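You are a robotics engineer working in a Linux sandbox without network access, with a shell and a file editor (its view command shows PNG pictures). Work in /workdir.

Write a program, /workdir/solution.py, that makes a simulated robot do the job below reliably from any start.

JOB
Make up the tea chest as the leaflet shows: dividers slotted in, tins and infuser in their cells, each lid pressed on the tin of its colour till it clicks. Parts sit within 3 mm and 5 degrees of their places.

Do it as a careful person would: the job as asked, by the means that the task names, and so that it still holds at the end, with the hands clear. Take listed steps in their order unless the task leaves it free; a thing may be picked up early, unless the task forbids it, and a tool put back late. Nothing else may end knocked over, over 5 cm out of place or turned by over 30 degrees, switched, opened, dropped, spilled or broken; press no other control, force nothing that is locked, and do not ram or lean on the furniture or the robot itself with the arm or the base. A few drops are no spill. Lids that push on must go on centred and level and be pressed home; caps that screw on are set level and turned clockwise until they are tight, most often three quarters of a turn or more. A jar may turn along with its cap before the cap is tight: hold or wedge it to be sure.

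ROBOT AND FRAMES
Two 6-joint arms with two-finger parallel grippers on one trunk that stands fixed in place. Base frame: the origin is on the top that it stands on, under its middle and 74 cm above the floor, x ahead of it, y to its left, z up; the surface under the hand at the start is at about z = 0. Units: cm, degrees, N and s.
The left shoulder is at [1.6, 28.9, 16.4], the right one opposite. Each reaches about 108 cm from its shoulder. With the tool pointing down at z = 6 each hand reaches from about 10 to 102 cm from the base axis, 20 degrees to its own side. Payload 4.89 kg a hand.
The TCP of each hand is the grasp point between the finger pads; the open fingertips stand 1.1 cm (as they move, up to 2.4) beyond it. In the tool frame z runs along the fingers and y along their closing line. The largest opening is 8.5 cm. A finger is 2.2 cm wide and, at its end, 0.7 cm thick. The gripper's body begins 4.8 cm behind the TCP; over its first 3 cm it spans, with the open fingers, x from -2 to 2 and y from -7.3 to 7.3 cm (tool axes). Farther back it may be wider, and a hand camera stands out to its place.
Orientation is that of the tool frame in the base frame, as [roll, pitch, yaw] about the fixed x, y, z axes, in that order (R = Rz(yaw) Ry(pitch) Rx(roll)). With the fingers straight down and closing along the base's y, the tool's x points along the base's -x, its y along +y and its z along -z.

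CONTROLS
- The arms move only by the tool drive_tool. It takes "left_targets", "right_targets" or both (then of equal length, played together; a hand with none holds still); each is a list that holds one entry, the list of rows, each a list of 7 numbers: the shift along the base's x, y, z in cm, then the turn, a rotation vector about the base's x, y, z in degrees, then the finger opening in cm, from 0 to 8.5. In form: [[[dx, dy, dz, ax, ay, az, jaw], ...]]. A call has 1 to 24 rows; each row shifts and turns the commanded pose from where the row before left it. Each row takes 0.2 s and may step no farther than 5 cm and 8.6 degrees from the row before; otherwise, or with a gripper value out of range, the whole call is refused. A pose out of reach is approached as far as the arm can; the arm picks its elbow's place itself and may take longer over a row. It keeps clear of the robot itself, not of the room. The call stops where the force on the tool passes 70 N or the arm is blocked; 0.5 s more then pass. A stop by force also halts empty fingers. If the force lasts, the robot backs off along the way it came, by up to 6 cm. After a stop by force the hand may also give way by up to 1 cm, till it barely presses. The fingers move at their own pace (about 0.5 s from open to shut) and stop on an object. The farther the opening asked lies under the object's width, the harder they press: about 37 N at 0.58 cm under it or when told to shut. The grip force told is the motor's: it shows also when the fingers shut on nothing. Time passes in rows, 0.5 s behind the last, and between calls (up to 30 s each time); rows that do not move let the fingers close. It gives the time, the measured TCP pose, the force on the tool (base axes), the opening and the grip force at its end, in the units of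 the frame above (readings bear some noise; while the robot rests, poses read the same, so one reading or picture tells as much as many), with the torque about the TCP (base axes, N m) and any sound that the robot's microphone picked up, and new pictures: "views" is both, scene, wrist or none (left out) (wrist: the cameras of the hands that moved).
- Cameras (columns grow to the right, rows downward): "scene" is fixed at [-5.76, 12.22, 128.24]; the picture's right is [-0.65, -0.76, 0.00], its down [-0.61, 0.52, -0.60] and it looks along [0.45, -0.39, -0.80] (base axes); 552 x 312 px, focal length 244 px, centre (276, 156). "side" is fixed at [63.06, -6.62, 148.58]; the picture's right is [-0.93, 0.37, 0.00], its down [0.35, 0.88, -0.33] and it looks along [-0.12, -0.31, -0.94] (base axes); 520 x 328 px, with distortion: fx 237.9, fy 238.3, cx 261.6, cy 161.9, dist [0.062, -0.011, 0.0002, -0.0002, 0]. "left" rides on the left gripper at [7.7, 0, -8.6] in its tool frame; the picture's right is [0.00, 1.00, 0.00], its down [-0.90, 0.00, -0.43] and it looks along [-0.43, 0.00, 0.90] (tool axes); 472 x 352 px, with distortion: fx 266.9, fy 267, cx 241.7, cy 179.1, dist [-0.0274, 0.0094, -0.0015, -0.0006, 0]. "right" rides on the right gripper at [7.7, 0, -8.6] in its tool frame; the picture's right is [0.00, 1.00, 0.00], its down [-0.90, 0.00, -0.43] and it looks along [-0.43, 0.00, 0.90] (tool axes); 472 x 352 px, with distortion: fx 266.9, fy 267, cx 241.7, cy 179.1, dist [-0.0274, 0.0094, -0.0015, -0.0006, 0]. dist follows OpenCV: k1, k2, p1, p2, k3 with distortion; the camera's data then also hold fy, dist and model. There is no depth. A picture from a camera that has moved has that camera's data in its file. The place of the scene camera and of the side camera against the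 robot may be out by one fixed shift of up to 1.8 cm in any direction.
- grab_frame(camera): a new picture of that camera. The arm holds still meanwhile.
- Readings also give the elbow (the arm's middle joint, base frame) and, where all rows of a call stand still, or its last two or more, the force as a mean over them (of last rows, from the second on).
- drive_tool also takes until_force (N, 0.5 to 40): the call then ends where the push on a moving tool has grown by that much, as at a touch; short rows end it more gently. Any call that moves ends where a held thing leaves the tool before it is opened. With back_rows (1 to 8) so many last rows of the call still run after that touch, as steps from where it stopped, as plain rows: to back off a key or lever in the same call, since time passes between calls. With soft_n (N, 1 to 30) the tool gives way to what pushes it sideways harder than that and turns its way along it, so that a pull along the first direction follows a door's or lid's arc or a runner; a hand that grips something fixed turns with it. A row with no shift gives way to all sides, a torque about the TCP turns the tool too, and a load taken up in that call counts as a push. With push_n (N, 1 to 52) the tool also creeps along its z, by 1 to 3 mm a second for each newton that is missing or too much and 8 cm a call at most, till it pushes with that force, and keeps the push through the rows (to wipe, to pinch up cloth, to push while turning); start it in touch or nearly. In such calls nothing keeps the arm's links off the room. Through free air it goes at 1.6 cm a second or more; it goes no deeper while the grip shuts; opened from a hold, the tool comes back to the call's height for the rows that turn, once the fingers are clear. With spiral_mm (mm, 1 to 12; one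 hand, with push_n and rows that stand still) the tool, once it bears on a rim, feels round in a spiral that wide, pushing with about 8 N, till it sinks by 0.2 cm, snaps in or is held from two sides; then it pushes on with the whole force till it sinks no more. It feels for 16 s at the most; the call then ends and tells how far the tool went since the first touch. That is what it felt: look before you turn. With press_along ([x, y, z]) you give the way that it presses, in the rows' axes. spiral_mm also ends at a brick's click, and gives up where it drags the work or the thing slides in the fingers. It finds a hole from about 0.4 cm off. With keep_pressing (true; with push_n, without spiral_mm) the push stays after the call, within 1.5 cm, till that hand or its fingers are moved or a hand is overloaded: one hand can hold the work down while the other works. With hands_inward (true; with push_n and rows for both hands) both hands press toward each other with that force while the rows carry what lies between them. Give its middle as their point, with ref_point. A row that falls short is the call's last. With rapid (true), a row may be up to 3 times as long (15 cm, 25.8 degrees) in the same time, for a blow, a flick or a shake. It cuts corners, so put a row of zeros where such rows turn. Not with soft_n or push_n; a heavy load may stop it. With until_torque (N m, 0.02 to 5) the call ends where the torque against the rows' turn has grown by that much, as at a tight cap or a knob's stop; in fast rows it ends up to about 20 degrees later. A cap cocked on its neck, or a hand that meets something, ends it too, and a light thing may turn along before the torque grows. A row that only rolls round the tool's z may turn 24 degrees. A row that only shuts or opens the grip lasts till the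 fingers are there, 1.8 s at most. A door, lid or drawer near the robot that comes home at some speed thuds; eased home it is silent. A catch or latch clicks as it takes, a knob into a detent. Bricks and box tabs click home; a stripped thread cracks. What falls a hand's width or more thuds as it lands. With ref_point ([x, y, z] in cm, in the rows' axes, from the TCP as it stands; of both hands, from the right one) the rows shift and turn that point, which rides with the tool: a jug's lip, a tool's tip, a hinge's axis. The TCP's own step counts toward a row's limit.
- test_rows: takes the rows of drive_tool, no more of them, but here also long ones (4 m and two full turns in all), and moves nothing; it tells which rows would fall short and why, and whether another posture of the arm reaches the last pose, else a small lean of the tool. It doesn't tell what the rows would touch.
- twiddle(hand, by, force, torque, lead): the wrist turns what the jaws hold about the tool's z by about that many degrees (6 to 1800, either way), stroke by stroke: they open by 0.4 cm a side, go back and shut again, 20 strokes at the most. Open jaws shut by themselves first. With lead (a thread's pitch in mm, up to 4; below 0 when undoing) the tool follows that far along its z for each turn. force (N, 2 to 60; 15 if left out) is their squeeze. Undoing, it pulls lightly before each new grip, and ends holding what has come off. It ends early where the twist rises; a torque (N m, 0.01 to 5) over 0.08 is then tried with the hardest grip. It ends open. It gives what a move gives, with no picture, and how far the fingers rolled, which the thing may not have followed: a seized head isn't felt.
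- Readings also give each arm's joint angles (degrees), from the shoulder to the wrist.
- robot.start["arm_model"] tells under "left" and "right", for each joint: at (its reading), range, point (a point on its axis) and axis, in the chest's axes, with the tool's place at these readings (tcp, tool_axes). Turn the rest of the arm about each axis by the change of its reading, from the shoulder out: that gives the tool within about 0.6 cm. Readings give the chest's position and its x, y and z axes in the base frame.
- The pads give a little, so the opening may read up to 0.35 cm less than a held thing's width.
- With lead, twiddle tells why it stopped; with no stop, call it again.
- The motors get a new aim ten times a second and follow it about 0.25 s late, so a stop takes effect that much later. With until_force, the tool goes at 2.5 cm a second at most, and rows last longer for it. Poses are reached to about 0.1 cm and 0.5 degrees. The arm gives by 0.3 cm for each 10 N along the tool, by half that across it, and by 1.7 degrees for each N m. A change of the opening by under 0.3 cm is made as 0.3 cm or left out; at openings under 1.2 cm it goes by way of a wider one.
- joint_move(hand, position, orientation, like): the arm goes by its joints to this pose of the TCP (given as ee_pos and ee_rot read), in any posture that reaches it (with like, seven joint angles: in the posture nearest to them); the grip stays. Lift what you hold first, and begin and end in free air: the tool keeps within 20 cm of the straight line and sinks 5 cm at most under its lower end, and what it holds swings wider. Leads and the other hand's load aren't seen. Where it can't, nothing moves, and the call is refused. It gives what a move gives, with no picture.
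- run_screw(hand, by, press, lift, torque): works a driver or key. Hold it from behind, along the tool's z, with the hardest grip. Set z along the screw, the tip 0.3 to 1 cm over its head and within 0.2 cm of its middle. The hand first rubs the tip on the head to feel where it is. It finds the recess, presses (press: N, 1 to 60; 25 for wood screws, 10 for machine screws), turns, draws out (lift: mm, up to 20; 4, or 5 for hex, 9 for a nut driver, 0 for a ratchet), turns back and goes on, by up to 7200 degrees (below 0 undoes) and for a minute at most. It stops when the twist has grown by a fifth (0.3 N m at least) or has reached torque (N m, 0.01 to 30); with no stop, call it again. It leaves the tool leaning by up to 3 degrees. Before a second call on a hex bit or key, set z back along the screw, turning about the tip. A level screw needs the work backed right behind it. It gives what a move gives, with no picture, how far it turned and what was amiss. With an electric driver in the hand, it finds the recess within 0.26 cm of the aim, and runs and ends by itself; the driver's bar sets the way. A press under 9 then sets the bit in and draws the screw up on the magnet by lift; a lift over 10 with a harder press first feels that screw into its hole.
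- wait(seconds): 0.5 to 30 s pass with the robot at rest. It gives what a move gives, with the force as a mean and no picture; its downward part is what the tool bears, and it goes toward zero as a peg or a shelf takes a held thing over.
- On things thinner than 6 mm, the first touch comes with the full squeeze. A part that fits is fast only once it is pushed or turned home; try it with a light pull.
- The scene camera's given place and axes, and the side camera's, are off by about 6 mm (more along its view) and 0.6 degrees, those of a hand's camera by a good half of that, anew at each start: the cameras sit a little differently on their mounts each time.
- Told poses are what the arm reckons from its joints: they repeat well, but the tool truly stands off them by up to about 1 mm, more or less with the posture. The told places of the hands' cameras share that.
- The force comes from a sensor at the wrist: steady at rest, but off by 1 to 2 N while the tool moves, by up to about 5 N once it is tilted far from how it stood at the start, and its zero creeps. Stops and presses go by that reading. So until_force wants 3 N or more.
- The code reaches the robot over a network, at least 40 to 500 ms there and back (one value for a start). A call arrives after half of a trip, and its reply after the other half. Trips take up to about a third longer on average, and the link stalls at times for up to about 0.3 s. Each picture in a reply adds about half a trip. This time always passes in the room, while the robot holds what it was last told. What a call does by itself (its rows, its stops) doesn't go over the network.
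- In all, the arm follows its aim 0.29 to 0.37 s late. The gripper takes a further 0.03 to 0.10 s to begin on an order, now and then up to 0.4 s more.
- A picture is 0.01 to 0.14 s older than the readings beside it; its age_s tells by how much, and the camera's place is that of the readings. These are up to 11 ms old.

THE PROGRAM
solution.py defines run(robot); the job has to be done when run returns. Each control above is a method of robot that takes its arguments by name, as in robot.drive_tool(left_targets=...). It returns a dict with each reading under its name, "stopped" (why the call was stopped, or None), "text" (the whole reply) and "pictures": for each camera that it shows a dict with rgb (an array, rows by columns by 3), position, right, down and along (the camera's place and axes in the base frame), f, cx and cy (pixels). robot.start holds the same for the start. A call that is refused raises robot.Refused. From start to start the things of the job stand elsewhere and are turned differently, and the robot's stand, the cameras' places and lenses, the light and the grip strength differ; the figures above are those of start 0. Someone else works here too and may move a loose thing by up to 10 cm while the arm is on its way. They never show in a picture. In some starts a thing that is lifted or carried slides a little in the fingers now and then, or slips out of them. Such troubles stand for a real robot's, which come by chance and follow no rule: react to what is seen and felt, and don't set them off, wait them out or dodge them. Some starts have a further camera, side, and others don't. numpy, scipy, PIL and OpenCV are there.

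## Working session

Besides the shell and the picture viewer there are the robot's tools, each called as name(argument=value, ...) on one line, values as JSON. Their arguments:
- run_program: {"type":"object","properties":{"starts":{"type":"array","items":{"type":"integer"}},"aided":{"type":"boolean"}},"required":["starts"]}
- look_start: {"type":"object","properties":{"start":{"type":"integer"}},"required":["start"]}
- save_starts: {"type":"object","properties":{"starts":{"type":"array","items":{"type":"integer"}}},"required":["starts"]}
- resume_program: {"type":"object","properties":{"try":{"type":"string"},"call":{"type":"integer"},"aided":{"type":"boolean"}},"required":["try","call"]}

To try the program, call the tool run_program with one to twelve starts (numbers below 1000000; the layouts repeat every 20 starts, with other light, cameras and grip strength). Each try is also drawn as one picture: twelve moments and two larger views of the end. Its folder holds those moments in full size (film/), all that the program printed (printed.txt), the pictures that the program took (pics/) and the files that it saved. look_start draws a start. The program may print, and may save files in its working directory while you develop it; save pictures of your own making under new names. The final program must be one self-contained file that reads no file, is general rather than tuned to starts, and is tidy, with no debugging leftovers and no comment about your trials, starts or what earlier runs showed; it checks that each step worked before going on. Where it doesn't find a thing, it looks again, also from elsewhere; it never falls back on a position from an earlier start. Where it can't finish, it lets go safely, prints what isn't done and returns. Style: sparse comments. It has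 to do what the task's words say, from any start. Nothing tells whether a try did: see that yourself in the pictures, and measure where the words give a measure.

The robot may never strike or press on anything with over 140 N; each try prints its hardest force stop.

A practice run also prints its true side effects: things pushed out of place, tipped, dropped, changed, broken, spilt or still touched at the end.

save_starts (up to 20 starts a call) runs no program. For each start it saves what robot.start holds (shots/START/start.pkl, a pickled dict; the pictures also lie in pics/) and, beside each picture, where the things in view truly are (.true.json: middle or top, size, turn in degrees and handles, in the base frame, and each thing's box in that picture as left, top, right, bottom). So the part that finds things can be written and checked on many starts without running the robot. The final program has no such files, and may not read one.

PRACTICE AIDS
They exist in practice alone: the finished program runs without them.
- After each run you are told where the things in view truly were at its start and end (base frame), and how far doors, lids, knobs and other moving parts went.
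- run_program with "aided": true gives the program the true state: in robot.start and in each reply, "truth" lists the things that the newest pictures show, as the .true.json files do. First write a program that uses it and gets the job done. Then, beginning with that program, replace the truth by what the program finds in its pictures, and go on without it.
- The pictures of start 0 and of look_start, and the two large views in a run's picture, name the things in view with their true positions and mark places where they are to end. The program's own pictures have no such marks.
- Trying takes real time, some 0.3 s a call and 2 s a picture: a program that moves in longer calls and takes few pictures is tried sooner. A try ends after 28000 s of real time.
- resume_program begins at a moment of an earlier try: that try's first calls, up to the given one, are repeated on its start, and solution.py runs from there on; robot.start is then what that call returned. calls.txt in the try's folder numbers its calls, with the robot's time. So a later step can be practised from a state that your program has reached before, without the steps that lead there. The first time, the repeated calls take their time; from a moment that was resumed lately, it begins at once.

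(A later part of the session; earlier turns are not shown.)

```bash
cd /workdir && cat src/a_motion.py src/b_shapes.py src/c_vision.py
```

```text
import itertools
import math

import cv2
import numpy as np
from scipy import fft
from scipy.spatial.transform import Rotation

DOWN = np.diag([-1.0, 1.0, -1.0, 1.0])
WRIST = (0, 0, -24)


def pose(x=0.0, y=0.0, z=0.0, yaw=0.0, pitch=0.0, roll=0.0):
    T = np.eye(4)
    T[:3, :3] = Rotation.from_euler('xyz', [roll, pitch, yaw], degrees=True).as_matrix()
    T[:3, 3] = x, y, z
    return T


def unpose(T):
    roll, pitch, yaw = Rotation.from_matrix(T[:3, :3]).as_euler('xyz', degrees=True)
    return np.array([*T[:3, 3], yaw, pitch, roll])


def inv(T):
    return np.linalg.inv(T)


def apply(T, points):
    return np.asarray(points, float) @ T[:3, :3].T + T[:3, 3]


def twist(v):
    T = np.eye(4)
    T[:3, :3] = Rotation.from_rotvec(v[3:], degrees=True).as_matrix()
    T[:3, 3] = v[:3]
    return T


def gap(A, B):
    """Shift and turn, in the base axes, that take pose A to pose B."""
    turn = Rotation.from_matrix(B[:3, :3] @ A[:3, :3].T).as_rotvec(degrees=True)
    return np.r_[B[:3, 3] - A[:3, 3], turn]


def moved(T, step):
    out = twist(np.r_[0, 0, 0, step[3:]]) @ T if len(step) == 6 else T.copy()
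    out[:3, 3] = T[:3, 3] + step[:3]
    return out


def raised(T, dz):
    return moved(T, (0, 0, dz))


def at_height(T, z):
    return raised(T, z - T[2, 3])


def wrap(angle, period=360.0):
    return (angle + period / 2) % period - period / 2


def norm(v):
    return np.linalg.norm(v, axis=-1)


def unit(v):
    return v / np.maximum(norm(v), 1e-9)[..., None]


# Shapes: each has its origin in the middle of its underside, z up.

def block(x0, x1, y0, y1, z0, z1):
    return np.vstack([np.eye(3), -np.eye(3)]), np.array([x1, y1, z1, -x0, -y0, -z0], float)


def drum(r, z0, z1):
    a = np.radians(np.arange(0, 360, 15))
    sides = np.c_[np.cos(a), np.sin(a), 0 * a]
    return np.vstack([sides, [0, 0, 1], [0, 0, -1]]), np.r_[np.full(len(a), r * 0.991), z1, -z0]


def crosses(solid, points, eye, grow):
    """Which lines of sight from the points to the eye pass through the solid."""
    A, b = solid
    room, rate = b + grow - points @ A.T, (eye - points) @ A.T
    t = room / np.where(np.abs(rate) < 1e-9, 1e-9, rate)
    first = np.where(rate <= -1e-9, t, 0).max(1)
    last = np.where(rate > -1e-9, t, 1).min(1)
    return first < last


def line(a, b, weight=1.0, trim=0.12, step=0.25):
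    """Edge samples, one per row: point, tangent, weight."""
    a, b = np.array(a, float), np.array(b, float)
    length, t = norm(b - a), unit(b - a)
    n = max(2, int((length - 2 * trim) / step) + 1)
    s = np.linspace(trim, length - trim, n)[:, None]
    return np.c_[a + s * t, np.tile(t, (n, 1)), np.full(n, weight)]


def path(corners, z, closed=False, **kw):
    ends = list(corners) + list(corners[:1] if closed else [])
    return np.vstack([line((*a, z), (*b, z), **kw) for a, b in zip(ends, ends[1:])])


def rectangle(hx, hy, z, **kw):
    return path([(hx, hy), (-hx, hy), (-hx, -hy), (hx, -hy)], z, True, **kw)


def ring(r, z, weight=1.0, n=60):
    a = np.linspace(0, 2 * np.pi, n, endpoint=False)
    return np.c_[r * np.cos(a), r * np.sin(a), np.full(n, z), -np.sin(a), np.cos(a), 0 * a, np.full(n, weight)]


def rounded(edges, radius, eye, middle, side=1):
    """Outline of round edges whose cores are given, on the side away from the middle."""
    P = edges[:, :3]
    out = unit(np.cross(edges[:, 3:6], P - eye))
    out *= side * np.sign(((P - middle) * out).sum(1))[:, None]
    return np.c_[P + radius * out, edges[:, 3:]]


def flanks(r, z0, z1, eye, weight=1.0):
    far = norm(eye[:2])
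    if far < 1.2 * r:
        return np.zeros((0, 7))
    angles = math.atan2(eye[1], eye[0]) + np.array([-1, 1]) * math.acos(r / far)
    return np.vstack([line((r * math.cos(a), r * math.sin(a), z0), (r * math.cos(a), r * math.sin(a), z1), weight)
                      for a in angles])


QUADRANTS = ((1, 1), (-1, 1), (-1, -1), (1, -1))
PITCH, FLOOR, RIM = 6.1, 0.8, 4.8


class Chest:
    half, period = np.array([9.8, 6.75, RIM / 2]), 180
    inner, groove = (8.9, 5.85), (0.3, 0.4)
    face, levels = RIM, (0,)

    def __init__(self):
        (X, Y, _), (x, y) = self.half, self.inner
        self.solids = [block(-X, X, -Y, Y, 0, FLOOR), block(x, X, -Y, Y, 0, RIM), block(-X, -x, -Y, Y, 0, RIM),
                       block(-X, X, y, Y, 0, RIM), block(-X, X, -Y, -y, 0, RIM)]

    def edges(self, eye):
        (X, Y, _), (x, y), (w, d) = self.half, self.inner, self.groove
        rows = [rectangle(X, Y, RIM)]
        for sx, sy in QUADRANTS:
            c = PITCH / 2
            rows += [path([(sx * x, sy * w), (sx * x, sy * y), (sx * (c + w), sy * y)], RIM, trim=0.25),
                     line((sx * (c - w), sy * y, RIM), (0, sy * y, RIM), trim=0.2),
                     line((sx * X, sy * Y, 0.3), (sx * X, sy * Y, RIM), 0.5, trim=0.3)]
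        return np.vstack(rows)


class Divider:
    period, face, levels = 180, 4, (0.8, 0, 2)
    depth, hover, aside, tolerance = 4, 5.5, 0, 0.025

    def __init__(self, length, notches):
        self.half, self.notches = np.array([length / 2, 0.25, 2.0]), notches
        self.solids = [block(-length / 2, length / 2, -0.25, 0.25, 0, 4)]
        self.holds = [(0, 2.0, 19)] if notches else [(-2.3, 1.9, lean) for lean in (0, 12, 22)]

    def edges(self, eye):
        X, Y, _ = self.half
        stops = [-X] + [c + s * 0.3 for c in self.notches for s in (-1, 1)] + [X]
        rows = []
        for a, b in zip(stops[::2], stops[1::2]):
            rows += [line((a, y, 4), (b, y, 4), trim=0.2) for y in (-Y, Y)]
            rows += [line((x, -Y, 4), (x, Y, 4), 3.0, trim=0.18, step=0.06) for x in (a, b)]
        rows += [line((sx * X, sy * Y, 1.4), (sx * X, sy * Y, 4), 0.5, trim=0.3) for sx, sy in QUADRANTS]
        return np.vstack(rows)


class Tin:
    half, period = np.array([2.65, 2.65, 3.75]), 90
    shoulder, corner, neck, bead = 6.5, 0.25, 1.7, 0.08
    face, levels, paint = 6.3, (2, 0), rectangle(2.2, 2.2, 6.5)[:, :3]
    seat = 6.65
    depth, hover, aside, tolerance = 4, 9.4, 0, 0.05
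    holds = [(0, 4.5, 0), (-0.2, 4.65, 10), (-0.4, 4.8, 20), (-0.5, 4.9, 28)]

    def __init__(self):
        h = self.half[0] - 0.08
        self.solids = [block(-h, h, -h, h, 0.08, self.shoulder - 0.08), drum(self.neck, 0, 7.3)]

    def edges(self, eye):
        size = np.array([self.half[0], self.half[1], self.shoulder / 2])
        centre, core, box = size * [0, 0, 1], size - self.corner, []
        for a, b in itertools.combinations(np.vstack([np.eye(3), -np.eye(3)]), 2):
            if a @ b == 0 and (a @ (eye - centre) > abs(a @ size)) != (b @ (eye - centre) > abs(b @ size)):
                middle, along = centre + (a + b) * core, np.cross(a, b) * core
                box.append(line(middle - along, middle + along, 0.4 if (a + b)[2] < 0 else 1, trim=0.3))
        box = rounded(np.vstack(box), self.corner, eye, centre)
        mouth = ring(self.neck, 7.5 - self.bead, 0.5)
        middle = np.array([0, 0, 7.5 - self.bead])
        return np.vstack([box, rounded(mouth, self.bead, eye, middle), rounded(mouth, self.bead, eye, middle, -1)])


class Lid:
    half, period = np.array([2.05, 2.05, 0.75]), None
    corner, brim = 0.06, 1.42
    face, levels, paint = 1.36, (2, 0), ring(1.5, 1.5)[:, :3]
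    depth, hover, aside, tolerance = 0.85, 3.2, 4.5, 0.04
    holds = [(0, 0.4, 0), (0, 0.5, 10), (0.1, 0.6, 18), (0.2, 0.65, 25), (0.2, 0.75, 30)]

    def __init__(self):
        self.solids = [drum(self.half[0] - 0.03, 0.03, self.brim - 0.03)]

    def edges(self, eye):
        R, r = self.half[0], self.corner
        rims = np.vstack([ring(R - r, self.brim - r), ring(R - r, r)])
        return np.vstack([rounded(rims, r, eye, np.array([0, 0, self.brim / 2])), flanks(R, r, self.brim - r, eye)])


class Infuser:
    half, period = np.array([2.65, 2.65, 3.5]), None
    body, bead = 2.5, 0.09
    face, levels, paint = 6.9, (2, 0), ring(1.8, 6.9)[:, :3]
    depth, hover, aside, tolerance = 4, 9.4, 0, 0.05
    holds = [(0, 5.8, 0), (0, 5.9, 10), (0, 6.0, 20), (0, 6.1, 28)]

    def __init__(self):
        self.solids = [drum(self.body, 0, 6.8)]

    def edges(self, eye):
        r = self.bead
        mouth, middle = ring(self.half[0] - r, 7 - r), np.array([0, 0, 7 - r])
        return np.vstack([rounded(mouth, r, eye, middle), ring(self.body, 0, 0.5), flanks(self.body, 0.2, 5.6, eye)])


# Vision

MOUNT = pose(7.69, 0, -8.62, 90, 0, -25.5)


def tip_reach(jaw):
    """How far the fingertips stand beyond the TCP at this opening."""
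    return float(np.interp(jaw, [0, 2, 4.1, 5.3, 7, 8.5], [2.4, 2.42, 2.23, 2.02, 1.63, 1.08]))


def finger_hulls(jaw):
    """Corner points, in the tool frame, of the convex pieces of both fingers."""
    w, tip = jaw / 2, tip_reach(jaw)
    pieces = [(1.12, [(w, tip), (w + 0.75, tip), (w + 0.75, tip - 3.9), (w, tip - 3.9)]),
              (0.8, [(w + 0.7, tip - 0.6), (w + 1.4, tip - 0.9), (w + 1.6, tip - 3.9), (w + 0.7, tip - 3.9)]),
              (1.4, [(w + 0.1, tip - 3.9), (w + 3.0, tip - 3.9), (6.0, -5.5), (w - 0.1, -5.5)])]
    return [np.array([(sx * half, sy * y, z) for y, z in outline for sx in (-1, 1)])
            for half, outline in pieces for sy in (-1, 1)]


def lookup(image, uv):
    flat = uv.reshape(len(uv), -1, 2).astype(np.float32)
    out = cv2.remap(image, flat[..., 0], flat[..., 1], cv2.INTER_LINEAR, borderMode=cv2.BORDER_CONSTANT)
    return out.reshape(uv.shape[:-1] + image.shape[2:])


class View:
    """A hand camera's picture, with the pose and opening of the hand that took it."""

    def __init__(self, arm, picture, tool, jaw):
        self.arm, self.tool = arm, tool
        self.focal = np.array([picture['f'], picture.get('fy', picture['f'])])
        self.centre = np.array([picture['cx'], picture['cy']])
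        self.dist = np.array(picture.get('dist', np.zeros(5)), float)
        self.rgb = cv2.GaussianBlur(picture['rgb'].astype(np.float32), (0, 0), 0.7)
        self.jaw = jaw
        self.mask_fingers()

    def mask_fingers(self):
        free = np.zeros(self.rgb.shape[:2], np.uint8)
        free[1:-1, 1:-1] = 1
        for hull in finger_hulls(self.jaw):
            uv = self.pixels(apply(inv(self.arm.mount), hull))
            cv2.fillConvexPoly(free, cv2.convexHull(np.round(uv).astype(np.int32)), 0)
        self.room = cv2.distanceTransform(free, cv2.DIST_L2, 3)

    @property
    def camera(self):
        return self.tool @ self.arm.mount

    def pixels(self, points):
        xy = np.clip(points[..., :2] / np.maximum(points[..., 2:], 0.5), -2, 2)
        x, y, r = xy[..., 0], xy[..., 1], (xy ** 2).sum(-1)
        k1, k2, p1, p2, k3 = self.dist
        g = 1 + r * (k1 + r * (k2 + r * k3))
        bent = np.stack([x * g + 2 * p1 * x * y + p2 * (r + 2 * x * x), y * g + p1 * (r + 2 * y * y) + 2 * p2 * x * y], -1)
        return bent * self.focal + self.centre

    def project(self, points):
        return self.pixels(apply(inv(self.camera), points))

    def hidden(self, points, others, grow=0.15):
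        out = np.zeros(len(points), bool)
        for shape, T in others:
            local, eye = apply(inv(T), points), apply(inv(T), self.camera[:3, 3])
            for solid in shape.solids:
                out |= crosses(solid, local, eye, grow)
        return out

    def edges(self, shape, T, others):
        """The shape's edge samples that this picture should show: points, pixels, normals, weights."""
        rows = shape.edges(apply(inv(T), self.camera[:3, 3]))
        P = apply(T, rows[:, :3])
        uv = self.project(P)
        along = self.project(apply(T, rows[:, :3] + 0.01 * rows[:, 3:6])) - uv
        length = norm(along) * norm(P - self.camera[:3, 3]) / (0.01 * self.focal[0])
        keep = (lookup(self.room, uv) > 5) & (length > 0.25)
        keep &= ~self.hidden(P, [(shape, T)], -0.012) & ~self.hidden(P, others)
        normal = unit(along)[:, ::-1] * [1, -1]
        return rows[keep, :3], uv[keep], normal[keep], (rows[:, 6] * np.minimum(length, 1))[keep]

    def steps(self, uv, normal, reach):
        """Offset and strength of the likeliest brightness or colour step across each sample."""
        s = np.arange(-reach - 1.5, reach + 1.6, 0.5)
        side = np.array([-1.5, 0, 1.5])[:, None] * (normal[:, None, ::-1] * [1, -1])
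        grid = uv[:, None, None] + s[:, None, None] * normal[:, None, None] + side[:, None]
        profile = lookup(self.rgb, grid).mean(2)
        slope = norm(profile[:, 2:] - profile[:, :-2]) * (lookup(self.room, grid[:, 1:-1, 1]) > 2)
        a, b, c = slope[:, :-2], slope[:, 1:-1], slope[:, 2:]
        merit = np.where((b >= a) & (b > c), np.sqrt(b), 0) * np.exp(-0.7 * (s[2:-2] / reach) ** 2)
        i, k = np.arange(len(uv)), merit.argmax(1)
        a, b, c = a[i, k], b[i, k], c[i, k]
        offset = s[2:-2][k] + 0.25 * (c - a) / np.maximum(2 * b - a - c, 1e-6)
        strength = np.where(merit[i, k] > 0, b * b / (b * b + 25), 0)
        return np.clip(offset, -reach, reach), strength


RESTING = (3, 3, 0.02, 0, 0, 20)
MOUNT_PLAY = np.array([0.35, 0.35, 0.35, 0.4, 0.4, 0.4])


def fit(views, shape, T, play=RESTING, others=(), reaches=(5, 3, 2, 2), axes=None, calibrate=False):
    """Draw the shape's edges onto those in the pictures.

    play: how far the pose may be off, along and about the axes (the base's if none are given).
    Returns the pose, the share of its visible edges that were found, and how many are visible.
    """
    frame = np.eye(4) if axes is None else axes.copy()
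    frame[:3, 3] = apply(T, (0, 0, shape.half[2]))
    local, arm = inv(frame) @ T, views[0].arm
    sigma = np.r_[play, MOUNT_PLAY * calibrate].astype(float)
    if shape.period is None and axes is None:
        sigma[5] = 0
    free = np.flatnonzero(sigma)
    x = np.r_[np.zeros(6), gap(np.eye(4), inv(MOUNT) @ arm.mount)]

    def offsets(x, found):
        placed, out = frame @ twist(x[:6]) @ local, []
        for view, P, target, normal in found:
            camera = view.tool @ MOUNT @ twist(x[6:]) if calibrate else view.camera
            out.append(((view.pixels(apply(inv(camera) @ placed, P)) - target) * normal).sum(1))
        return np.concatenate(out)

    share = seen = 0.0
    for reach in reaches:
        found, weights, strengths = [], [], []
        for view in views:
            P, uv, normal, weight = view.edges(shape, T, others)
            if len(P):
                offset, strength = view.steps(uv, normal, reach)
                found.append((view, P, uv + offset[:, None] * normal, normal))
                weights.append(weight)
                strengths.append(strength)
        if not found:
            return T, 0.0, 0.0
        weight, strength = np.concatenate(weights), np.concatenate(strengths)
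        r = offsets(x, found)
        J = np.stack([(offsets(x + 1e-3 * np.eye(12)[i], found) - r) / 1e-3 for i in free], 1)
        prior, step = sigma[free] ** -2.0, np.zeros(len(free))
        for scale in np.geomspace(reach, reach / 4, 8):
            w = weight * strength / (1 + ((r + J @ step) / scale) ** 2) ** 2
            step = np.linalg.solve(J.T @ (J * w[:, None]) + np.diag(prior), -J.T @ (w * r) - prior * x[free])
        x[free] += step
        T = frame @ twist(x[:6]) @ local
        if calibrate:
            arm.mount = MOUNT @ twist(x[6:])
        seen = weight.sum()
        share = (weight * strength * np.exp(-0.5 * (r + J @ step) ** 2)).sum() / seen
    return T, share, seen
```

```bash
cd /workdir && cat src/d_detect.py src/e_arm.py
```

```text
GRID = 0.125
HUES = dict(red=2, yellow=46, green=125, blue=218, purple=292)


def likeness(rgb, colour):
    """How well pixels suit a colour, from 0 to 1."""
    hue, saturation, _ = np.moveaxis(cv2.cvtColor(np.maximum(rgb, 1).astype(np.float32), cv2.COLOR_RGB2HSV), -1, 0)
    if colour == 'grey':
        return np.clip((0.55 - saturation) / 0.2, 0, 1)
    width, least = {'yellow': (11, 0.45), 'red': (14, 0.2)}.get(colour, (50, 0.1))
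    return np.exp(-(wrap(hue - HUES[colour]) / width) ** 4) * np.clip((saturation - least) / 0.15, 0, 1)


def plan_view(views, z, low, high, colour):
    """Lay the pictures onto the level z: edge directions (as doubled angles) and likeness to the colour."""
    x, y = np.meshgrid(*(np.arange(a, b, GRID) for a, b in zip(low, high)))
    points = np.stack([x, y, np.full(x.shape, z)], -1)
    edges, tint, count = np.zeros(x.shape, np.complex64), *np.zeros((2, *x.shape), np.float32)
    for view in views:
        uv = view.project(points)
        image, valid = lookup(view.rgb, uv), lookup(view.room, uv) > 3
        light = cv2.GaussianBlur(image.mean(-1), (0, 0), 3) + 40
        slope = cv2.Sobel(image, -1, 1, 0) + 1j * cv2.Sobel(image, -1, 0, 1)
        g = (slope ** 2).sum(-1) / light ** 2
        edges += valid * g / (np.abs(g) + 0.15)
        tint += valid * (likeness(image, colour) if colour else 1)
        count += valid
    return edges / np.maximum(count, 1), tint / np.maximum(count, 1)


def stamp(points, values, size):
    image = np.zeros(size, np.complex64)
    np.add.at(image, tuple(np.round(-points[:, 1::-1] / GRID).astype(int).T), values)
    return fft.fft2(image)


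def candidates(views, shape, colour, level, low, high, others, count=3):
    """Likely poses of a shape that stands on this level, within a rectangle and clear of the other things."""
    margin = norm(shape.half[:2]) + 1
    low, high = np.array(low) - margin, np.array(high) + margin
    edges, tint = plan_view(views, level + shape.face, low, high, colour)
    size = tuple(fft.next_fast_len(n) for n in edges.shape)
    edges_ft, tint_ft = fft.fft2(edges, size), fft.fft2(tint, size)
    rows = shape.edges(np.array([0, 0, 1e3]))
    rows = rows[np.abs(rows[:, 2] - shape.face) < 0.15]
    best, angle = np.zeros(size), np.zeros(size)
    for yaw in np.arange(0, shape.period, 16 / margin) if shape.period else [0.0]:
        turn = pose(yaw=yaw)
        t = apply(turn, rows[:, 3:6])
        match = -(t[:, 0] - 1j * t[:, 1]) ** 2 * rows[:, 6] / rows[:, 6].sum()
        score = fft.ifft2(edges_ft * stamp(apply(turn, rows[:, :3]), match, size)).real
        if colour:
            paint = apply(turn, shape.paint)
            score *= fft.ifft2(tint_ft * stamp(paint, 1 / len(paint), size)).real
        best, angle = np.maximum(best, score), np.where(score > best, yaw, angle)
    for other, T in others:
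        corners = apply(T, [(*(other.half[:2] + 0.5) * q, 0) for q in QUADRANTS])[:, :2]
        cv2.fillConvexPoly(best, np.round((corners - low) / GRID).astype(np.int32), 0)
    m, out = int(margin / GRID), []
    best, angle = (a[m:edges.shape[0] - m, m:edges.shape[1] - m] for a in (best, angle))
    while len(out) < count and best.max() > 0.1:
        i, j = np.unravel_index(best.argmax(), best.shape)
        out.append(pose(*low + (np.array([j, i]) + m) * GRID, level, angle[i, j]))
        cv2.circle(best, (int(j), int(i)), int(2 / GRID), 0, -1)
    return out


def tinted(views, shape, T, colour):
    """The share of a thing's top that shows the colour."""
    values = []
    for view in views:
        uv = view.project(apply(T, shape.paint))
        values += [likeness(lookup(view.rgb, uv)[None], colour)[0][lookup(view.room, uv) > 2]]
    values = np.concatenate(values)
    return values.mean() if len(values) else 0.0


def plate_sides(views, shape, T, others):
    """How much brighter the middle of the chest's wall is than its ends, on the -y and on the +y side."""
    x, z = (a.ravel() for a in np.meshgrid(np.arange(-7.5, 7.6, 0.5), (1.9, 2.4, 2.9)))
    out = []
    for side in (-1, 1):
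        P, ratios = apply(T, np.c_[x, np.full(len(x), side * (shape.half[1] + 0.05)), z]), []
        for view in views:
            uv = view.project(P)
            clear = (lookup(view.room, uv) > 2) & ~view.hidden(P, others)
            light = lookup(view.rgb, uv)[:, :2].sum(1)
            middle, ends = light[clear & (np.abs(x) < 2.6)], light[clear & (np.abs(x) > 4.6)]
            facing = side * T[:3, 1] @ unit(view.camera[:3, 3] - P.mean(0))
            if facing > 0.17 and min(len(middle), len(ends)) > 8:
                ratios.append(np.median(middle) / np.median(ends))
        out.append(float(np.median(ratios)) if ratios else None)
    return out


# Arms

class Trouble(Exception):
    pass


def hand_points(jaw):
    """Points all over the fingers, the gripper's body and its camera, in the tool frame."""
    boxes = [((-4, 4), (-4.5, 4.5), (-12, -7)), ((-2, 2), (-4, 4), (-7, -4.8)), ((5.5, 10), (-2.5, 2.5), (-11, -7.5))]
    hulls = finger_hulls(jaw) + [np.array(list(itertools.product(*box)), float) for box in boxes]
    s = np.linspace(0, 1, 6)[:, None]
    return np.vstack([a + s * (b - a) for hull in hulls for a, b in itertools.combinations(hull, 2)])


def viewpoint(point, distance, yaw=0.0, lean=25.0):
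    """The tool pose whose camera looks at the point; leaning by 25 degrees, it looks straight down."""
    T = pose(0, 0, 0, yaw, lean) @ DOWN
    return moved(T, np.array(point) - apply(T @ MOUNT, (0, 0, distance)))


class Arm:
    def __init__(self, robot, name):
        self.robot, self.name = robot, name
        self.side = 1 if name == 'left' else -1
        self.base = np.array(robot.start['arm_model'][name]['point'][0][:2])
        self.mount = MOUNT.copy()
        self.read(robot.start)
        self.aim, self.jaw, self.heard = self.pose.copy(), 8.5, ''

    def read(self, reply):
        roll, pitch, yaw = reply[self.name + '_ee_rot']
        self.pose = pose(*reply[self.name + '_ee_pos'], yaw, pitch, roll)
        self.width = reply[self.name + '_gripper_width']
        self.reply = reply

    def heading(self, point):
        """The tool's yaw at which the wrist stands in the middle of its range."""
        d = point[:2] - self.base
        return math.degrees(math.atan2(d[1], d[0]) + self.side * math.asin(min(1, 13.4 / norm(d))))

    def coords(self, T):
        c = unpose(T @ DOWN)
        middle = self.heading(apply(T, WRIST))
        c[3] = middle + wrap(c[3] - middle)
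        return c

    def rows(self, *way, step=3.0, turn=6.5, eased=False):
        out = []
        for a, b in itertools.pairwise(map(self.coords, way)):
            n = math.ceil(max(norm((b - a)[:3]) / step, np.abs((b - a)[3:]).sum() / turn) - 1e-6)
            if n > 0:
                shares = np.cumsum([0, 0.3, 0.7] + [1] * (n - 1) + [0.7, 0.3] if eased else [0] + [1] * n)
                poses = [pose(*(a + (b - a) * s)) for s in shares / shares[-1]]
                out += [[*gap(p, q).tolist(), self.jaw] for p, q in itertools.pairwise(poses)]
        return out

    def rest(self, n):
        return [[0.0] * 6 + [self.jaw]] * n

    def drive(self, rows, **options):
        """Returns why the rows were cut short, or None."""
        for i in range(0, len(rows), 24):
            self.read(self.robot.drive_tool(**{self.name + '_targets': [rows[i:i + 24]]}, **options))
            self.heard += str(self.reply.get('heard', ''))
            for row in rows[i:i + 24]:
                self.aim = moved(self.aim, row[:6])
            error = gap(self.aim, self.pose)
            short = norm(error[:3]) > (2 if 'until_force' in options else 0.8) or norm(error[3:]) > 3
            if self.reply['stopped'] or short:
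                self.aim = self.pose.copy()
                return self.reply['stopped'] or 'the arm fell short'
        return None

    def move(self, *way):
        why = self.drive(self.rows(self.aim, *way, eased=True) + self.rest(1))
        if why:
            raise Trouble(why)
        self.aim = moved(self.aim, gap(self.aim, self.pose) * [0.7, 0.7, 0.7, 0.3, 0.3, 0.3])

    def feel(self, T, force, step=0.25):
        """Go slowly towards T; tells whether something stopped the hand."""
        return bool(self.drive(self.rows(self.aim, T, step=step), until_force=force))

    def reaches(self, *way):
        rows = self.rows(self.aim, *way, step=100, turn=60)
        try:
            return not rows or 'fall short' not in self.robot.test_rows(**{self.name + '_targets': [rows]})['text']
        except self.robot.Refused:
            return False

    def grip(self, opening):
        self.jaw = float(np.clip(opening, 0, 8.5))
        self.drive(self.rest(3))

    def snap(self):
        self.drive(self.rest(2), views='wrist')
        pictures = self.reply['pictures']
        if self.name not in pictures:
            pictures = self.robot.grab_frame(camera=self.name)['pictures']
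        return View(self, pictures[self.name], self.pose, self.width)

    def settle(self, T, points, tolerance):
        """Come down to T until these points, given in the tool frame, stand over their places.

        The joints stick on small steps, so each try backs off and comes in anew from the same side.
        """
        goal, aim = apply(T, points), T
        for i in range(9):
            above = raised(aim, 0.6)
            back = moved(above, (0, 0.28 * self.side, 0.3, 0, 0, 1.2))
            why = self.drive(self.rows(self.aim, back, above, step=1.5) + self.rows(above, aim, step=0.2) + self.rest(1))
            if why:
                raise Trouble(why)
            miss = goal - apply(self.pose, points)
            if norm(miss[:, :2]).max() < tolerance * (1 + 0.15 * i):
                break
            aim = moved(aim, 0.75 * np.r_[miss.mean(0), 0, 0, gap(self.pose, T)[5]])
```

```bash
cd /workdir && cat src/f_job.py
```

```text
# The job

CELLS = dict(red=(-1, 0.5), blue=(0, 0.5), green=(1, 0.5), yellow=(-1, -0.5), infuser=(0, -0.5), purple=(1, -0.5))
BENCH = np.array([[10, -58], [56, 48]])
BOARD = 2.0
REACHES = ((3, 2, 2), (10, 6, 3, 2, 2))
NUDGES = ((0, 0), (0, 0), (0, 0.07), (0, -0.07), (0.09, 0), (-0.09, 0), (0, 0.14), (0, -0.14))


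class Thing:
    """Its pose is kept relative to its carrier: none, a hand, or the thing that it sits in."""

    def __init__(self, name, shape, colour=None, home=None, spot=None):
        self.name, self.shape, self.colour, self.home, self.spot = name, shape, colour, home, spot
        self.carrier = self.local = self.origin = self.looks = None
        self.width = 2 * shape.half[1]

    @property
    def pose(self):
        return self.carrier.pose @ self.local if self.carrier else self.local

    @pose.setter
    def pose(self, T):
        self.local = inv(self.carrier.pose) @ T if self.carrier else T

    @property
    def place(self):
        return self.home.pose @ self.spot

    @property
    def done(self):
        return self.carrier is self.home

    def pass_to(self, carrier):
        T, self.carrier = self.pose, carrier
        self.pose = T

    def turns(self):
        return [pose(yaw=a) for a in range(0, 360, self.shape.period or 15)]


def leaflet_steps(chest):
    """The parts in the leaflet's order; their spots are given with the chest's plate towards -y."""
    def cell(key):
        return pose(*PITCH * np.array(CELLS[key]), FLOOR)

    parts = [Thing('long divider', Divider(18.4, (-PITCH / 2, PITCH / 2)), None, chest, pose(z=FLOOR))]
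    parts += [Thing('short divider', Divider(12.4, ()), None, chest, pose(s * PITCH / 2, 0, FLOOR, 90)) for s in (-1, 1)]
    for row in (('red', 'blue', 'green'), ('yellow', 'purple')):
        tins = [Thing(colour + ' tin', Tin(), colour, chest, cell(colour)) for colour in row]
        parts += tins + [Thing(tin.colour + ' lid', Lid(), tin.colour, tin, pose(z=Tin.seat)) for tin in tins]
    return parts + [Thing('infuser', Infuser(), 'grey', chest, cell('infuser'))]


class Job:
    def __init__(self, robot):
        self.arms = [Arm(robot, 'left'), Arm(robot, 'right')]
        self.chest = Thing('chest', Chest())
        self.parts = leaflet_steps(self.chest)
        self.things = [self.chest] + self.parts
        self.front = 42.0

    def others(self, *but, near=None):
        out = [(t.shape, t.pose) for t in self.things if t not in but and t.local is not None]
        return [(s, T) for s, T in out if near is None or norm(T[:2, 3] - near[:2, 3]) < 13 + s.half[0]]

    def load(self, arm):
        return next((part for part in self.parts if part.carrier is arm), None)

    # Getting about

    def way(self, arm, T):
        """Up, across and down to T, clear of all that stands near the way or may have been moved there."""
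        part = self.load(arm)
        hang = max(2.5, part.local[2, 3] + 0.5 if part else 0)
        span = max(7, part.shape.half[0] + 3 if part else 0)
        line, top = np.linspace(arm.aim[:2, 3], T[:2, 3], 20), 2.0
        for thing in self.things:
            if thing is not part and thing.local is not None:
                if norm(line - thing.pose[:2, 3]).min() < span + thing.shape.half[0] + (0 if thing.carrier else 8):
                    top = max(top, thing.pose[2, 3] + 2 * thing.shape.half[2])
        z = top + hang + 1.2
        return [at_height(arm.aim, max(z, arm.aim[2, 3])), at_height(T, max(z, T[2, 3])), T]

    def park(self, arm):
        T = pose(36, 50 * arm.side, 26) @ DOWN
        if norm(gap(arm.aim, T)[:3]) > 2:
            arm.move(*self.way(arm, T))

    def make_room(self, arm):
        self.park(self.arms[arm is self.arms[0]])

    def travel(self, arm, T):
        self.make_room(arm)
        arm.move(*self.way(arm, T))

    def strain(self, arm, T, jaw=0, others=()):
        """How ill a tool pose suits: fingers near things, the wrist near its limits, the hand near the leaflet."""
        points = apply(T, hand_points(jaw)) if others else None
        room = min([9] + [(apply(inv(U), points) @ A.T - b).max(1).min() for s, U in others for A, b in s.solids])
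        wrist = apply(T, WRIST)
        twisted = abs(arm.coords(T)[3] - arm.heading(wrist))
        ahead = max(x + r - 0.45 * z for (x, _, z), r in ((wrist, 6), (apply(T, (8, 0, -9)), 3))) - self.front - 4
        return (10 * max(0, 0.5 - room) + 100 * max(0, -room) + (twisted / 120) ** 2 + max(0, twisted - 160)
                + 2 * max(0, 22 - norm(wrist[:2] - arm.base)) + 2 * max(0, ahead))

    def look_from(self, arm, poses):
        """A picture from the first of these tool poses that the arm reaches."""
        self.make_room(arm)
        for T in poses:
            if arm.reaches(*self.way(arm, T)):
                self.travel(arm, T)
                return [arm.snap()]
        return []

    def free_arm(self, point):
        arm = min((a for a in self.arms if not self.load(a)), key=lambda a: norm(point[:2] - a.base))
        arm.jaw = 8.5
        return arm

    # Finding things

    def recognise(self, thing, views, low, high):
        shape, best, others = thing.shape, 0.42, self.others(*(self.things if thing is self.chest else [thing]))
        found = None
        for rank, level in enumerate(shape.levels):
            for T in candidates(views, shape, thing.colour, level, low, high, others):
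                T, share, seen = fit(views, shape, T, others=self.others(thing, near=T), reaches=(4, 2, 2))
                tint = tinted(views, shape, T, thing.colour) if thing.colour else 1
                merit = share * tint * seen / (seen + 15) - 0.04 * rank
                if merit > best and tint > 0.65:
                    found, best = T, merit
        if found is not None:
            if thing.local is not None and shape.period:
                found = min((found @ turn for turn in thing.turns()), key=lambda T: norm(gap(thing.pose, T)[3:]))
            thing.pose = found
        return found is not None

    def overview(self, shift=0.0):
        views = []
        for arm in self.arms:
            if not self.load(arm):
                arm.jaw = 8.5
                for x, y in ((30, 34), (35, 16), (30, -2)):
                    point = (x + shift, y * arm.side - 4, 0)
                    views += self.look_from(arm, [viewpoint(point, 44, 0, lean) for lean in (25, 10)])
        return views

    def find(self, thing):
        """Look for a thing where it last was, then all over the bench."""
        if thing.local is not None:
            point = thing.pose[:3, 3] * [1, 1, 0]
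            arm, views = self.free_arm(point), []
            for shift in ((0, 7, 0), (5, -7, 0)):
                poses = [viewpoint(point + shift + (dx, 0, 0), 38, 0, 25) for dx in (0, 6, 12)]
                views += self.look_from(arm, poses)
            if views and self.recognise(thing, views, point[:2] - 14, point[:2] + 14):
                return
        if not self.recognise(thing, self.overview(5), *BENCH):
            raise Trouble(f'the {thing.name} is not to be seen')

    def calibrate(self, arm, views):
        """Find how the arm's camera sits on the hand, from pictures of the chest taken all round."""
        centre = apply(self.chest.pose, (0, 0, 4))
        for yaw, lean in ((-125, 0), (-65, 25), (0, -10), (65, 25), (125, 0)):
            views = views + self.look_from(arm, [viewpoint(centre, d, arm.heading(centre) + yaw, lean) for d in (26, 31)])
        T = fit(views, self.chest.shape, self.chest.pose, reaches=(12, 8, 5, 3, 2, 2), calibrate=True)[0]
        for view in views:
            view.mask_fingers()
        self.chest.pose, share, _ = fit(views, self.chest.shape, T, reaches=(2, 2), calibrate=True)
        return views

    def face_plate(self, views):
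        """Turn the chest's frame so that its plate lies towards -y."""
        chest = self.chest
        for side in (-1, 1, None):
            minus, plus = (r or 1 for r in plate_sides(views, chest.shape, chest.pose, self.others(chest)))
            if max(minus, plus) > 1.25 * min(minus, plus) and max(minus, plus) > 1.25:
                chest.pose = chest.pose @ pose(yaw=0 if minus > plus else 180)
                return
            if side:
                wall = apply(chest.pose, (0, side * chest.shape.half[1], 2.4))
                yaw = unpose(chest.pose)[3] - 90 * side
                for arm in self.arms:
                    poses = [viewpoint(wall, 32, yaw + turn, 0) for turn in (0, 30, -30)]
                    views = views + self.look_from(arm, [T for T in poses if self.strain(arm, T) < 4])
        raise Trouble("the chest's plate is not to be seen")

    def survey(self):
        for arm in self.arms:
            arm.move(at_height(arm.aim, max(35, arm.aim[2, 3])), pose(36, 50 * arm.side, 33) @ DOWN)
        views = self.overview()
        if not any(self.recognise(self.chest, [v for v in views if v.arm is arm], *BENCH) for arm in self.arms):
            self.find(self.chest)
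        close = sum((self.calibrate(arm, [v for v in views if v.arm is arm]) for arm in self.arms), [])
        for part in sorted(self.parts, key=lambda part: -part.shape.half.prod()):
            if not self.recognise(part, views, *BENCH):
                self.find(part)
        self.front = max(apply(T, [(*s.half[:2] * q, 0) for q in QUADRANTS])[:, 0].max() for s, T in self.others())
        self.face_plate(close)

    def measure(self, thing, view, play=RESTING):
        """Correct a thing's pose from a close picture; tells whether it was there."""
        others = self.others(thing, near=thing.pose)
        tries = (fit([view], thing.shape, thing.pose, play, others, reaches) for reaches in REACHES)
        T, share, seen = max(tries, key=lambda result: result[1])
        if share < 0.5 or seen < 15:
            return False
        thing.pose = T
        return True

    def apparent_shift(self, part, view):
        """How far the held part shows off its believed pose, across the line of sight."""
        sight = unit(apply(inv(view.tool), part.pose[:3, 3] - view.camera[:3, 3] + view.tool[:3, 3]))
        axes = view.tool @ pose(pitch=math.degrees(math.atan2(sight[0], sight[2])))
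        tries = (fit([view], part.shape, part.pose, (0.5, 0.03, 0, 0, 0, 0), (), reaches, axes) for reaches in REACHES)
        T, share, _ = max(tries, key=lambda result: result[1])
        return gap(part.pose, T)[:3] @ axes[:3, 0], share

    def slid(self, part, view):
        shift, share = self.apparent_shift(part, view)
        return abs(shift - part.looks[0]) > 2 * part.shape.tolerance or share < part.looks[1] - 0.2

    def follow_slide(self, part, view):
        arm, shape = part.carrier, part.shape
        play = (0.5, 0.03, 0.7, 0, 8, 0)
        if isinstance(shape, Divider):
            # Seen edge on, a divider doesn't show its tilt: it is levelled on the board, beside its slot.
            rest = max((part.origin @ pose(0, s * 1.2) for s in (-1, 1)), key=lambda T: -norm(T[:2, 3] - self.chest.pose[:2, 3]))
            T = at_height(rest, BOARD) @ inv(part.local)
            self.travel(arm, raised(T, 4))
            if not arm.feel(raised(T, -3), 18):
                raise Trouble(f'the {part.name} is not in the hand as it was')
            x, y, _, yaw, _, _ = unpose(part.pose)
            part.pose = pose(x, y, BOARD, yaw)
            arm.move(raised(arm.aim, 1))
            view, play = arm.snap(), (0.7, 0.05, 0, 0, 0, 0)
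        starts = [part.pose @ pose(z=dz) for dz in (0, -0.5, -1)] if play[2] else [part.pose]
        axes = view.tool if play[2] else part.pose
        tries = (fit([view], shape, T, play, (), reaches, axes) for T in starts for reaches in REACHES)
        part.pose = max(tries, key=lambda result: result[1])[0]
        part.looks = self.apparent_shift(part, view)

    # Handling

    def grasp(self, part):
        """An arm and a tool pose, relative to the part, that suit both where it is and where it goes."""
        here, there, plans = self.others(part, near=part.pose), self.others(part, near=part.place), []
        for arm in self.arms:
            far = 0.3 * max(0, norm(part.pose[:2, 3] - arm.base) - 40)
            for x, z, lean in part.shape.holds:
                hold = pose(x, 0, z, 0, lean) @ DOWN @ pose(z=-tip_reach(part.width))
                put = min(self.strain(arm, part.place @ turn @ hold, part.width + 0.4, there) for turn in part.turns())
                for turn in part.turns():
                    take = self.strain(arm, part.pose @ turn @ hold, part.width + 1.4, here)
                    plans.append((take + put + far + lean / 10, arm, turn @ hold))
        for _, arm, hold in sorted(plans, key=lambda plan: plan[0])[:60]:
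            T = part.pose @ hold
            self.make_room(arm)
            inward = moved(T, np.r_[0.6 * unit(arm.base - T[:2, 3]), 0])
            if arm.reaches(*self.way(arm, raised(T, 5.5)), T, inward):
                return arm, hold
        raise Trouble(f'the {part.name} is out of reach')

    def pick(self, part):
        for _ in range(4):
            arm, hold = self.grasp(part)
            arm.jaw = part.width + 2.5
            self.travel(arm, raised(part.pose @ hold, 5.5))
            view, before = arm.snap(), part.pose
            if not self.measure(part, view) or part.colour and tinted([view], part.shape, part.pose, part.colour) < 0.5:
                self.find(part)
            elif norm(gap(before, part.pose)[:3]) < 0.6:
                break
        else:
            raise Trouble(f'the {part.name} is not where it seems to be')
        arm.jaw = part.width + 1.4
        arm.move(raised(part.pose @ hold, 3.6))
        if arm.feel(part.pose @ hold, 6, 0.5):
            raise Trouble(f'the fingers met something by the {part.name}')
        arm.grip(part.width - 0.8)
        if abs(arm.width - part.width + 0.05) > 0.3:
            raise Trouble(f'the grip on the {part.name} is amiss')
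        part.origin = part.pose
        part.pass_to(arm)
        # The pads centre the part and lay it flat against themselves.
        turn = pose(yaw=unpose(hold @ DOWN)[3])
        x, _, z, _, pitch, _ = unpose(DOWN @ part.local @ turn)
        part.local = DOWN @ pose(x, 0, z, 0, pitch) @ inv(turn)
        view = arm.snap()
        part.pose = fit([view], part.shape, part.pose, (0, 0.08, 0, 0, 0, 0), (), REACHES[0], view.tool)[0]
        part.looks = self.apparent_shift(part, view)
        arm.feel(raised(arm.aim, 1.6), 12, 0.4)
        if abs(arm.width - part.width) > 0.4:
            raise Trouble(f'the {part.name} slipped out')

    def hover(self, part):
        """Carry the part over its place and look at both; returns the turn in which it is to go in."""
        arm, shape = part.carrier, part.shape
        self.make_room(arm)
        there = self.others(part, near=part.place)
        plans = [(part.place @ turn @ inv(part.local), turn) for turn in part.turns()]
        for T, turn in sorted(plans, key=lambda plan: self.strain(arm, plan[0], part.width + 0.4, there)):
            aside = moved(T, np.r_[-shape.aside * unit(T[:2, 0]), shape.hover])
            if arm.reaches(*self.way(arm, aside), raised(T, shape.hover), T):
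                break
        else:
            raise Trouble(f'the place of the {part.name} is out of reach')
        self.travel(arm, aside)
        view = arm.snap()
        if self.slid(part, view):
            self.follow_slide(part, view)
            if isinstance(shape, Divider):
                return None
        if not self.measure(part.home, view):
            self.find(self.chest)
            return None
        return turn

    def put(self, part):
        arm, shape = part.carrier, part.shape
        ends = apply(part.local, [(s * shape.half[0], 0, 0) for s in (-1, 1)])
        for nudge in NUDGES:
            turn = self.hover(part)
            if turn is None:
                continue
            T = part.place @ turn @ pose(*nudge) @ inv(part.local)
            arm.move(raised(T, shape.hover))
            if arm.feel(raised(T, shape.depth + 1.2), 5, 0.5):
                continue
            arm.settle(raised(T, shape.depth + 0.35), ends, shape.tolerance)
            if self.press(part, T) if isinstance(shape, Lid) else self.insert(part, T):
                break
        else:
            raise Trouble(f'the {part.name} does not go in')
        part.pass_to(part.home)
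        arm.grip(part.width + 0.4)
        arm.move(raised(arm.aim, 6))
        arm.jaw = min(8.5, part.width + 3)
        part.pose = part.place @ turn
        self.measure(part, arm.snap(), (0.5, 0.5, 0.3, 0, 0, 3))

    def insert(self, part, T):
        arm, depth = part.carrier, part.shape.depth

        def left():
            return arm.pose[2, 3] - T[2, 3]

        if arm.feel(raised(arm.aim, -1.2), 4, 0.2) and left() > depth - 0.4:
            return False
        arm.feel(raised(arm.aim, -left() - 0.5), 12)
        return left() < 0.25

    def press(self, lid, T):
        arm = lid.carrier
        arm.heard = ''
        for force in (24, 42):
            arm.feel(raised(arm.aim, T[2, 3] - arm.pose[2, 3] - 1.6), force, 0.12)
            if 'snap' in arm.heard or 'click' in arm.heard:
                return True
        return False

    def recover(self, part):
        """After a mishap: clear the hands, and look for what is no longer where it was thought to be."""
        for arm in self.arms:
            if part.carrier is arm:
                arm.grip(arm.jaw)
                if abs(arm.width - part.width) < 0.4:
                    continue
                part.pass_to(None)
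                part.pose = pose(*part.pose[:2, 3], part.origin[2, 3], unpose(part.pose)[3])
            if arm.aim[2, 3] < 20:
                arm.grip(max(arm.jaw, part.width + 1))
                arm.move(raised(arm.aim, 7))
        if not part.carrier:
            self.find(part)

    def install(self, part):
        for attempt in range(6):
            try:
                if attempt:
                    self.recover(part)
                if not part.carrier:
                    self.pick(part)
                return self.put(part)
            except Trouble as why:
                print(f'{part.name}: {why}')
                if 'to be seen' in str(why):
                    break
        raise Trouble(f'the {part.name} could not be put in its place')

    def run(self):
        self.survey()
        for part in self.parts:
            self.install(part)
        for arm in self.arms:
            self.park(arm)


def run(robot):
    Job(robot).run()
```

```bash
cd /workdir && cat src/z_debug.py build.sh dev.py show.py
```

```text
# ---- development only ----
import pickle, traceback, builtins, time
np.set_printoptions(suppress=True, precision=3, linewidth=200)
LOG = open('log.txt', 'w')
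VIEWS, TRUTH = [], {}
def log(*a):
    LOG.write(' '.join(map(str, a)) + '\n'); LOG.flush()
def print(*a):
    log('PRINT', *a); builtins.print(*a)
def tpose(t): return pose(t['centre'][0], t['centre'][1], t['foot_top_z'][0], t['yaw'])
CALLS = [0]
class Proxy:
    def __init__(s, r): s.r = r; s.start = r.start; s.Refused = r.Refused
    def __getattr__(s, k):
        f = getattr(s.r, k)
        def g(**kw):
            CALLS[0] += 1
            d = f(**kw)
            n = 'left' if 'left_targets' in kw else 'right'
            if k == 'test_rows': log('  #%d test' % CALLS[0], n, d['text'][:100].replace('\n', ' '))
            elif k == 'drive_tool':
                rows = np.array(kw[n + '_targets'][0]); r, p, y = d[n + '_ee_rot']
                extra = [l for l in d['text'].split('\n') if any(w in l.lower() for w in ('sound', 'click', 'heard', 'thud', 'spiral', 'push', 'press'))]
                log('  #%d t%.0f' % (CALLS[0], d['clock']), n[0], len(rows), rows[:, :3].sum(0).round(2), {a: b for a, b in kw.items() if 'targets' not in a} or '', '->',
                    unpose(pose(*d[n + '_ee_pos'], y, p, r) @ DOWN).round(2), 'w', d[n + '_gripper_width'], 'g', d[n + '_grasp_force'], 'F', d[n + '_wrist_force'], 'M', d[n + '_moment'], (d['stopped'] or '').replace('the force on the tool changed by as much as was asked; the commanded pose now lies where the tool got', 'FELT')[:200], 'HEARD %s' % d['heard'] if 'heard' in d else '')
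            for t in d.get('truth') or []:
                key = t['name']
                if key == 'short divider':
                    key = next((q for q in TRUTH if q.startswith(key) and norm(np.array(TRUTH[q]['centre']) - t['centre']) < 2), key + str(len(TRUTH)))
                if t['tilt'] > 3 and TRUTH.get(key) != t: log('    TILTED', t)
                TRUTH[key] = t
            return d
        return g
_snap = Arm.snap
def snap(s):
    v = _snap(s); v.n = len(VIEWS)
    pic = dict(s.reply['pictures'][s.name]); v.pic = pic
    VIEWS.append(dict(arm=s.name, tool=v.tool, jaw=v.jaw, pic=pic, truth=s.reply.get('truth'), mount=s.mount.copy(), fits=[], call=CALLS[0],
                      world=[(t.name, None if t.local is None else t.pose.copy(), getattr(t.carrier, 'name', None)) for t in JOB[0].things]))
    held = JOB[0].load(s)
    tr = [t for t in (s.reply.get('truth') or []) if held and norm(np.array(t['centre']) - apply(held.pose, (0, 0, held.shape.half[2]))) < 1.5]
    log('  view', v.n, *[('truth-belief', (np.array(t['centre']) - apply(held.pose, (0, 0, held.shape.half[2]))).round(2), 'tilt', t['tilt'], t['foot_top_z']) for t in tr])
    return v
Arm.snap = snap
_fit = fit
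def fit(views, shape, T, *a, **k):
    out = _fit(views, shape, T, *a, **k)
    g = gap(T, out[0])
    if k.get('axes') is not None: g = np.r_[k['axes'][:3, :3].T @ g[:3], k['axes'][:3, :3].T @ g[3:]]
    log('    fit', type(shape).__name__, [v.n for v in views], 'held' if k.get('axes') is not None else '', unpose(out[0]).round(2), 'd', g.round(2), 'share %.2f seen %.0f' % out[1:])
    for v in views: VIEWS[v.n]['fits'].append((type(shape).__name__, float(shape.half[0]), T, out[0], out[1], out[2]))
    return out
def _wrap(cls, name):
    f = getattr(cls, name)
    def g(s, *a, **k):
        log(name.upper(), *[getattr(x, 'name', '') for x in a])
        return f(s, *a, **k)
    setattr(cls, name, g)
for _n in ('pick', 'put', 'calibrate', 'find', 'press', 'check', 'recognise', 'face_plate', 'follow_slide', 'recover'):
    if hasattr(Job, _n): _wrap(Job, _n)
_settle = Arm.settle
def settle(s, T, points, *a, **k):
    c = CALLS[0]; r = _settle(s, T, points, *a, **k)
    log('    settled in', CALLS[0] - c, 'miss', (apply(T, points) - apply(s.pose, points)).round(3).tolist(), gap(s.pose, T)[3:].round(2))
    return r
Arm.settle = settle
_shift = Job.apparent_shift
def shift(s, p, v):
    r = _shift(s, p, v); log('    APPARENT', p.name, np.round(r, 2)); return r
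Job.apparent_shift = shift
JOB = []
def run(robot):
    JOB.append(Job(Proxy(robot)))
    try:
        JOB[0].run()
    except Exception:
        log(traceback.format_exc()); builtins.print(traceback.format_exc()[-120:])
    for v in VIEWS:
        v['pic']['rgb'] = np.array(v['pic']['rgb'])
    log('CPU', time.process_time())
    pickle.dump(VIEWS, open('views.pkl', 'wb'))
#!/bin/bash
cd /workdir
if [ "$1" = final ]; then cat src/[a-y]_*.py > solution.py; else cat src/[a-z]_*.py > solution.py; fi
python -m py_compile solution.py && wc -l solution.py
import pickle, glob, sys
for f in sorted(glob.glob('/workdir/src/[a-y]_*.py')): exec(open(f).read())
np.set_printoptions(suppress=True,precision=3,linewidth=170)
class FakeArm:
    def __init__(s,n): s.name=n; s.mount=MOUNT.copy(); s.gain=np.ones(3)
def load(path):
    o=pickle.load(open(path,'rb')); arms={n:FakeArm(n) for n in ('left','right')}
    V=[]
    for d in o:
        v=View(arms[d['arm']],d['pic'],d['tool'],d['jaw']); v.tag=d.get('tag'); v.truth=d.get('truth'); v.raw=d['pic']['rgb']; v.jaw=d['jaw']; V.append(v)
    return arms,V
def tpose(t): return pose(t['centre'][0],t['centre'][1],t['foot_top_z'][0],t['yaw'])
def truth(V,name):
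    for v in V:
        for t in v.truth:
            if t['name']==name: return tpose(t)
def draw(v,items,others=(),z=3,crop=None,mask=False,gamma=1):
    im=cv2.resize(v.raw[:,:,::-1],None,fx=z,fy=z,interpolation=cv2.INTER_CUBIC)
    if gamma!=1: im=(255*(im/255.)**gamma).astype(np.uint8)
    if mask:
        m=cv2.resize((v.room>0).astype(np.uint8),None,fx=z,fy=z,interpolation=cv2.INTER_NEAREST)
        cs,_=cv2.findContours(m,cv2.RETR_LIST,cv2.CHAIN_APPROX_NONE); cv2.drawContours(im,cs,-1,(255,0,255),1)
    allu=[]
    for sh,T in items:
        P,uv,n,w=v.edges(sh,T,others); allu.append(uv)
        for p in (uv+.5)*z-.5: cv2.circle(im,(int(p[0]*16),int(p[1]*16)),16,(255,255,0),-1,cv2.LINE_AA,4)
    if crop:
        c=(v.project(apply(items[0][1],(0,0,items[0][0].half[2]*1.3)))*z).astype(int); h=crop*z
        im=cv2.copyMakeBorder(im,2000,2000,2000,2000,0)[2000+c[1]-h:2000+c[1]+h,2000+c[0]-h:2000+c[0]+h]
    return im
def sheet(ims,cols,name='a'):
    ims=list(ims)
    while len(ims)%cols: ims.append(ims[0]*0)
    cv2.imwrite(f'/workdir/v/{name}.png',np.vstack([np.hstack(ims[i:i+cols]) for i in range(0,len(ims),cols)]))
def calib(arms,V,verbose=False):
    C=truth(V,'wooden tea chest'); out={}
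    for n,a in arms.items():
        vs=[v for v in V if v.arm is a and v.tag in ('chest','survey')]
        T,sh,seen=fit(vs,Chest(),C,reaches=(12,8,5,3,2,2),calibrate=True)
        for v in V: v.mask_fingers()
        T,sh,seen=fit(vs,Chest(),T,reaches=(2,2),calibrate=True)
        out[n]=T
        if verbose:
            print(n,unpose(T),'share %.2f'%sh,gap(np.eye(4),inv(MOUNT)@a.mount))
            print('   ',np.array([gap(T,fit([v],Chest(),T,reaches=(2,2))[0])[[0,1,5]] for v in vs]).T.round(3).tolist())
    return out
def mk(name,half):
    return {'Chest':Chest,'Tin':Tin,'Lid':Lid,'Infuser':Infuser}[name]() if name!='Divider' else Divider(2*half,(-3.05,3.05) if half>8 else ())
def loadrun(d):
    o=pickle.load(open(f'/workdir/runs/{d}/views.pkl','rb')); V=[]
    for x in o:
        a=FakeArm(x['arm']); a.mount=x['mount']; v=View(a,x['pic'],x['tool'],x['jaw']); v.raw=x['pic']['rgb']; v.truth=x['truth']; v.fits=x['fits']; v.world=x['world']; v.n=len(V); V.append(v)
    return V
def show(V,idx,z=2,cols=2,fits=True,name='a',gamma=.85):
    ims=[]
    for i in idx:
        v=V[i]; im=draw(v,[(mk(f[0],f[1]),f[3]) for f in v.fits] if fits else [],z=z,gamma=gamma)
        cv2.putText(im,str(i),(5,25),0,.8,(255,255,255),2); ims.append(im)
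    sheet(ims,cols,name)
from dev import *
a=sys.argv; V=loadrun(a[1]); idx=[int(x) for x in a[2].split(',')]
show(V,idx,z=float(a[3]) if len(a)>3 else 2,cols=int(a[4]) if len(a)>4 else 2,fits=len(a)<6)
```

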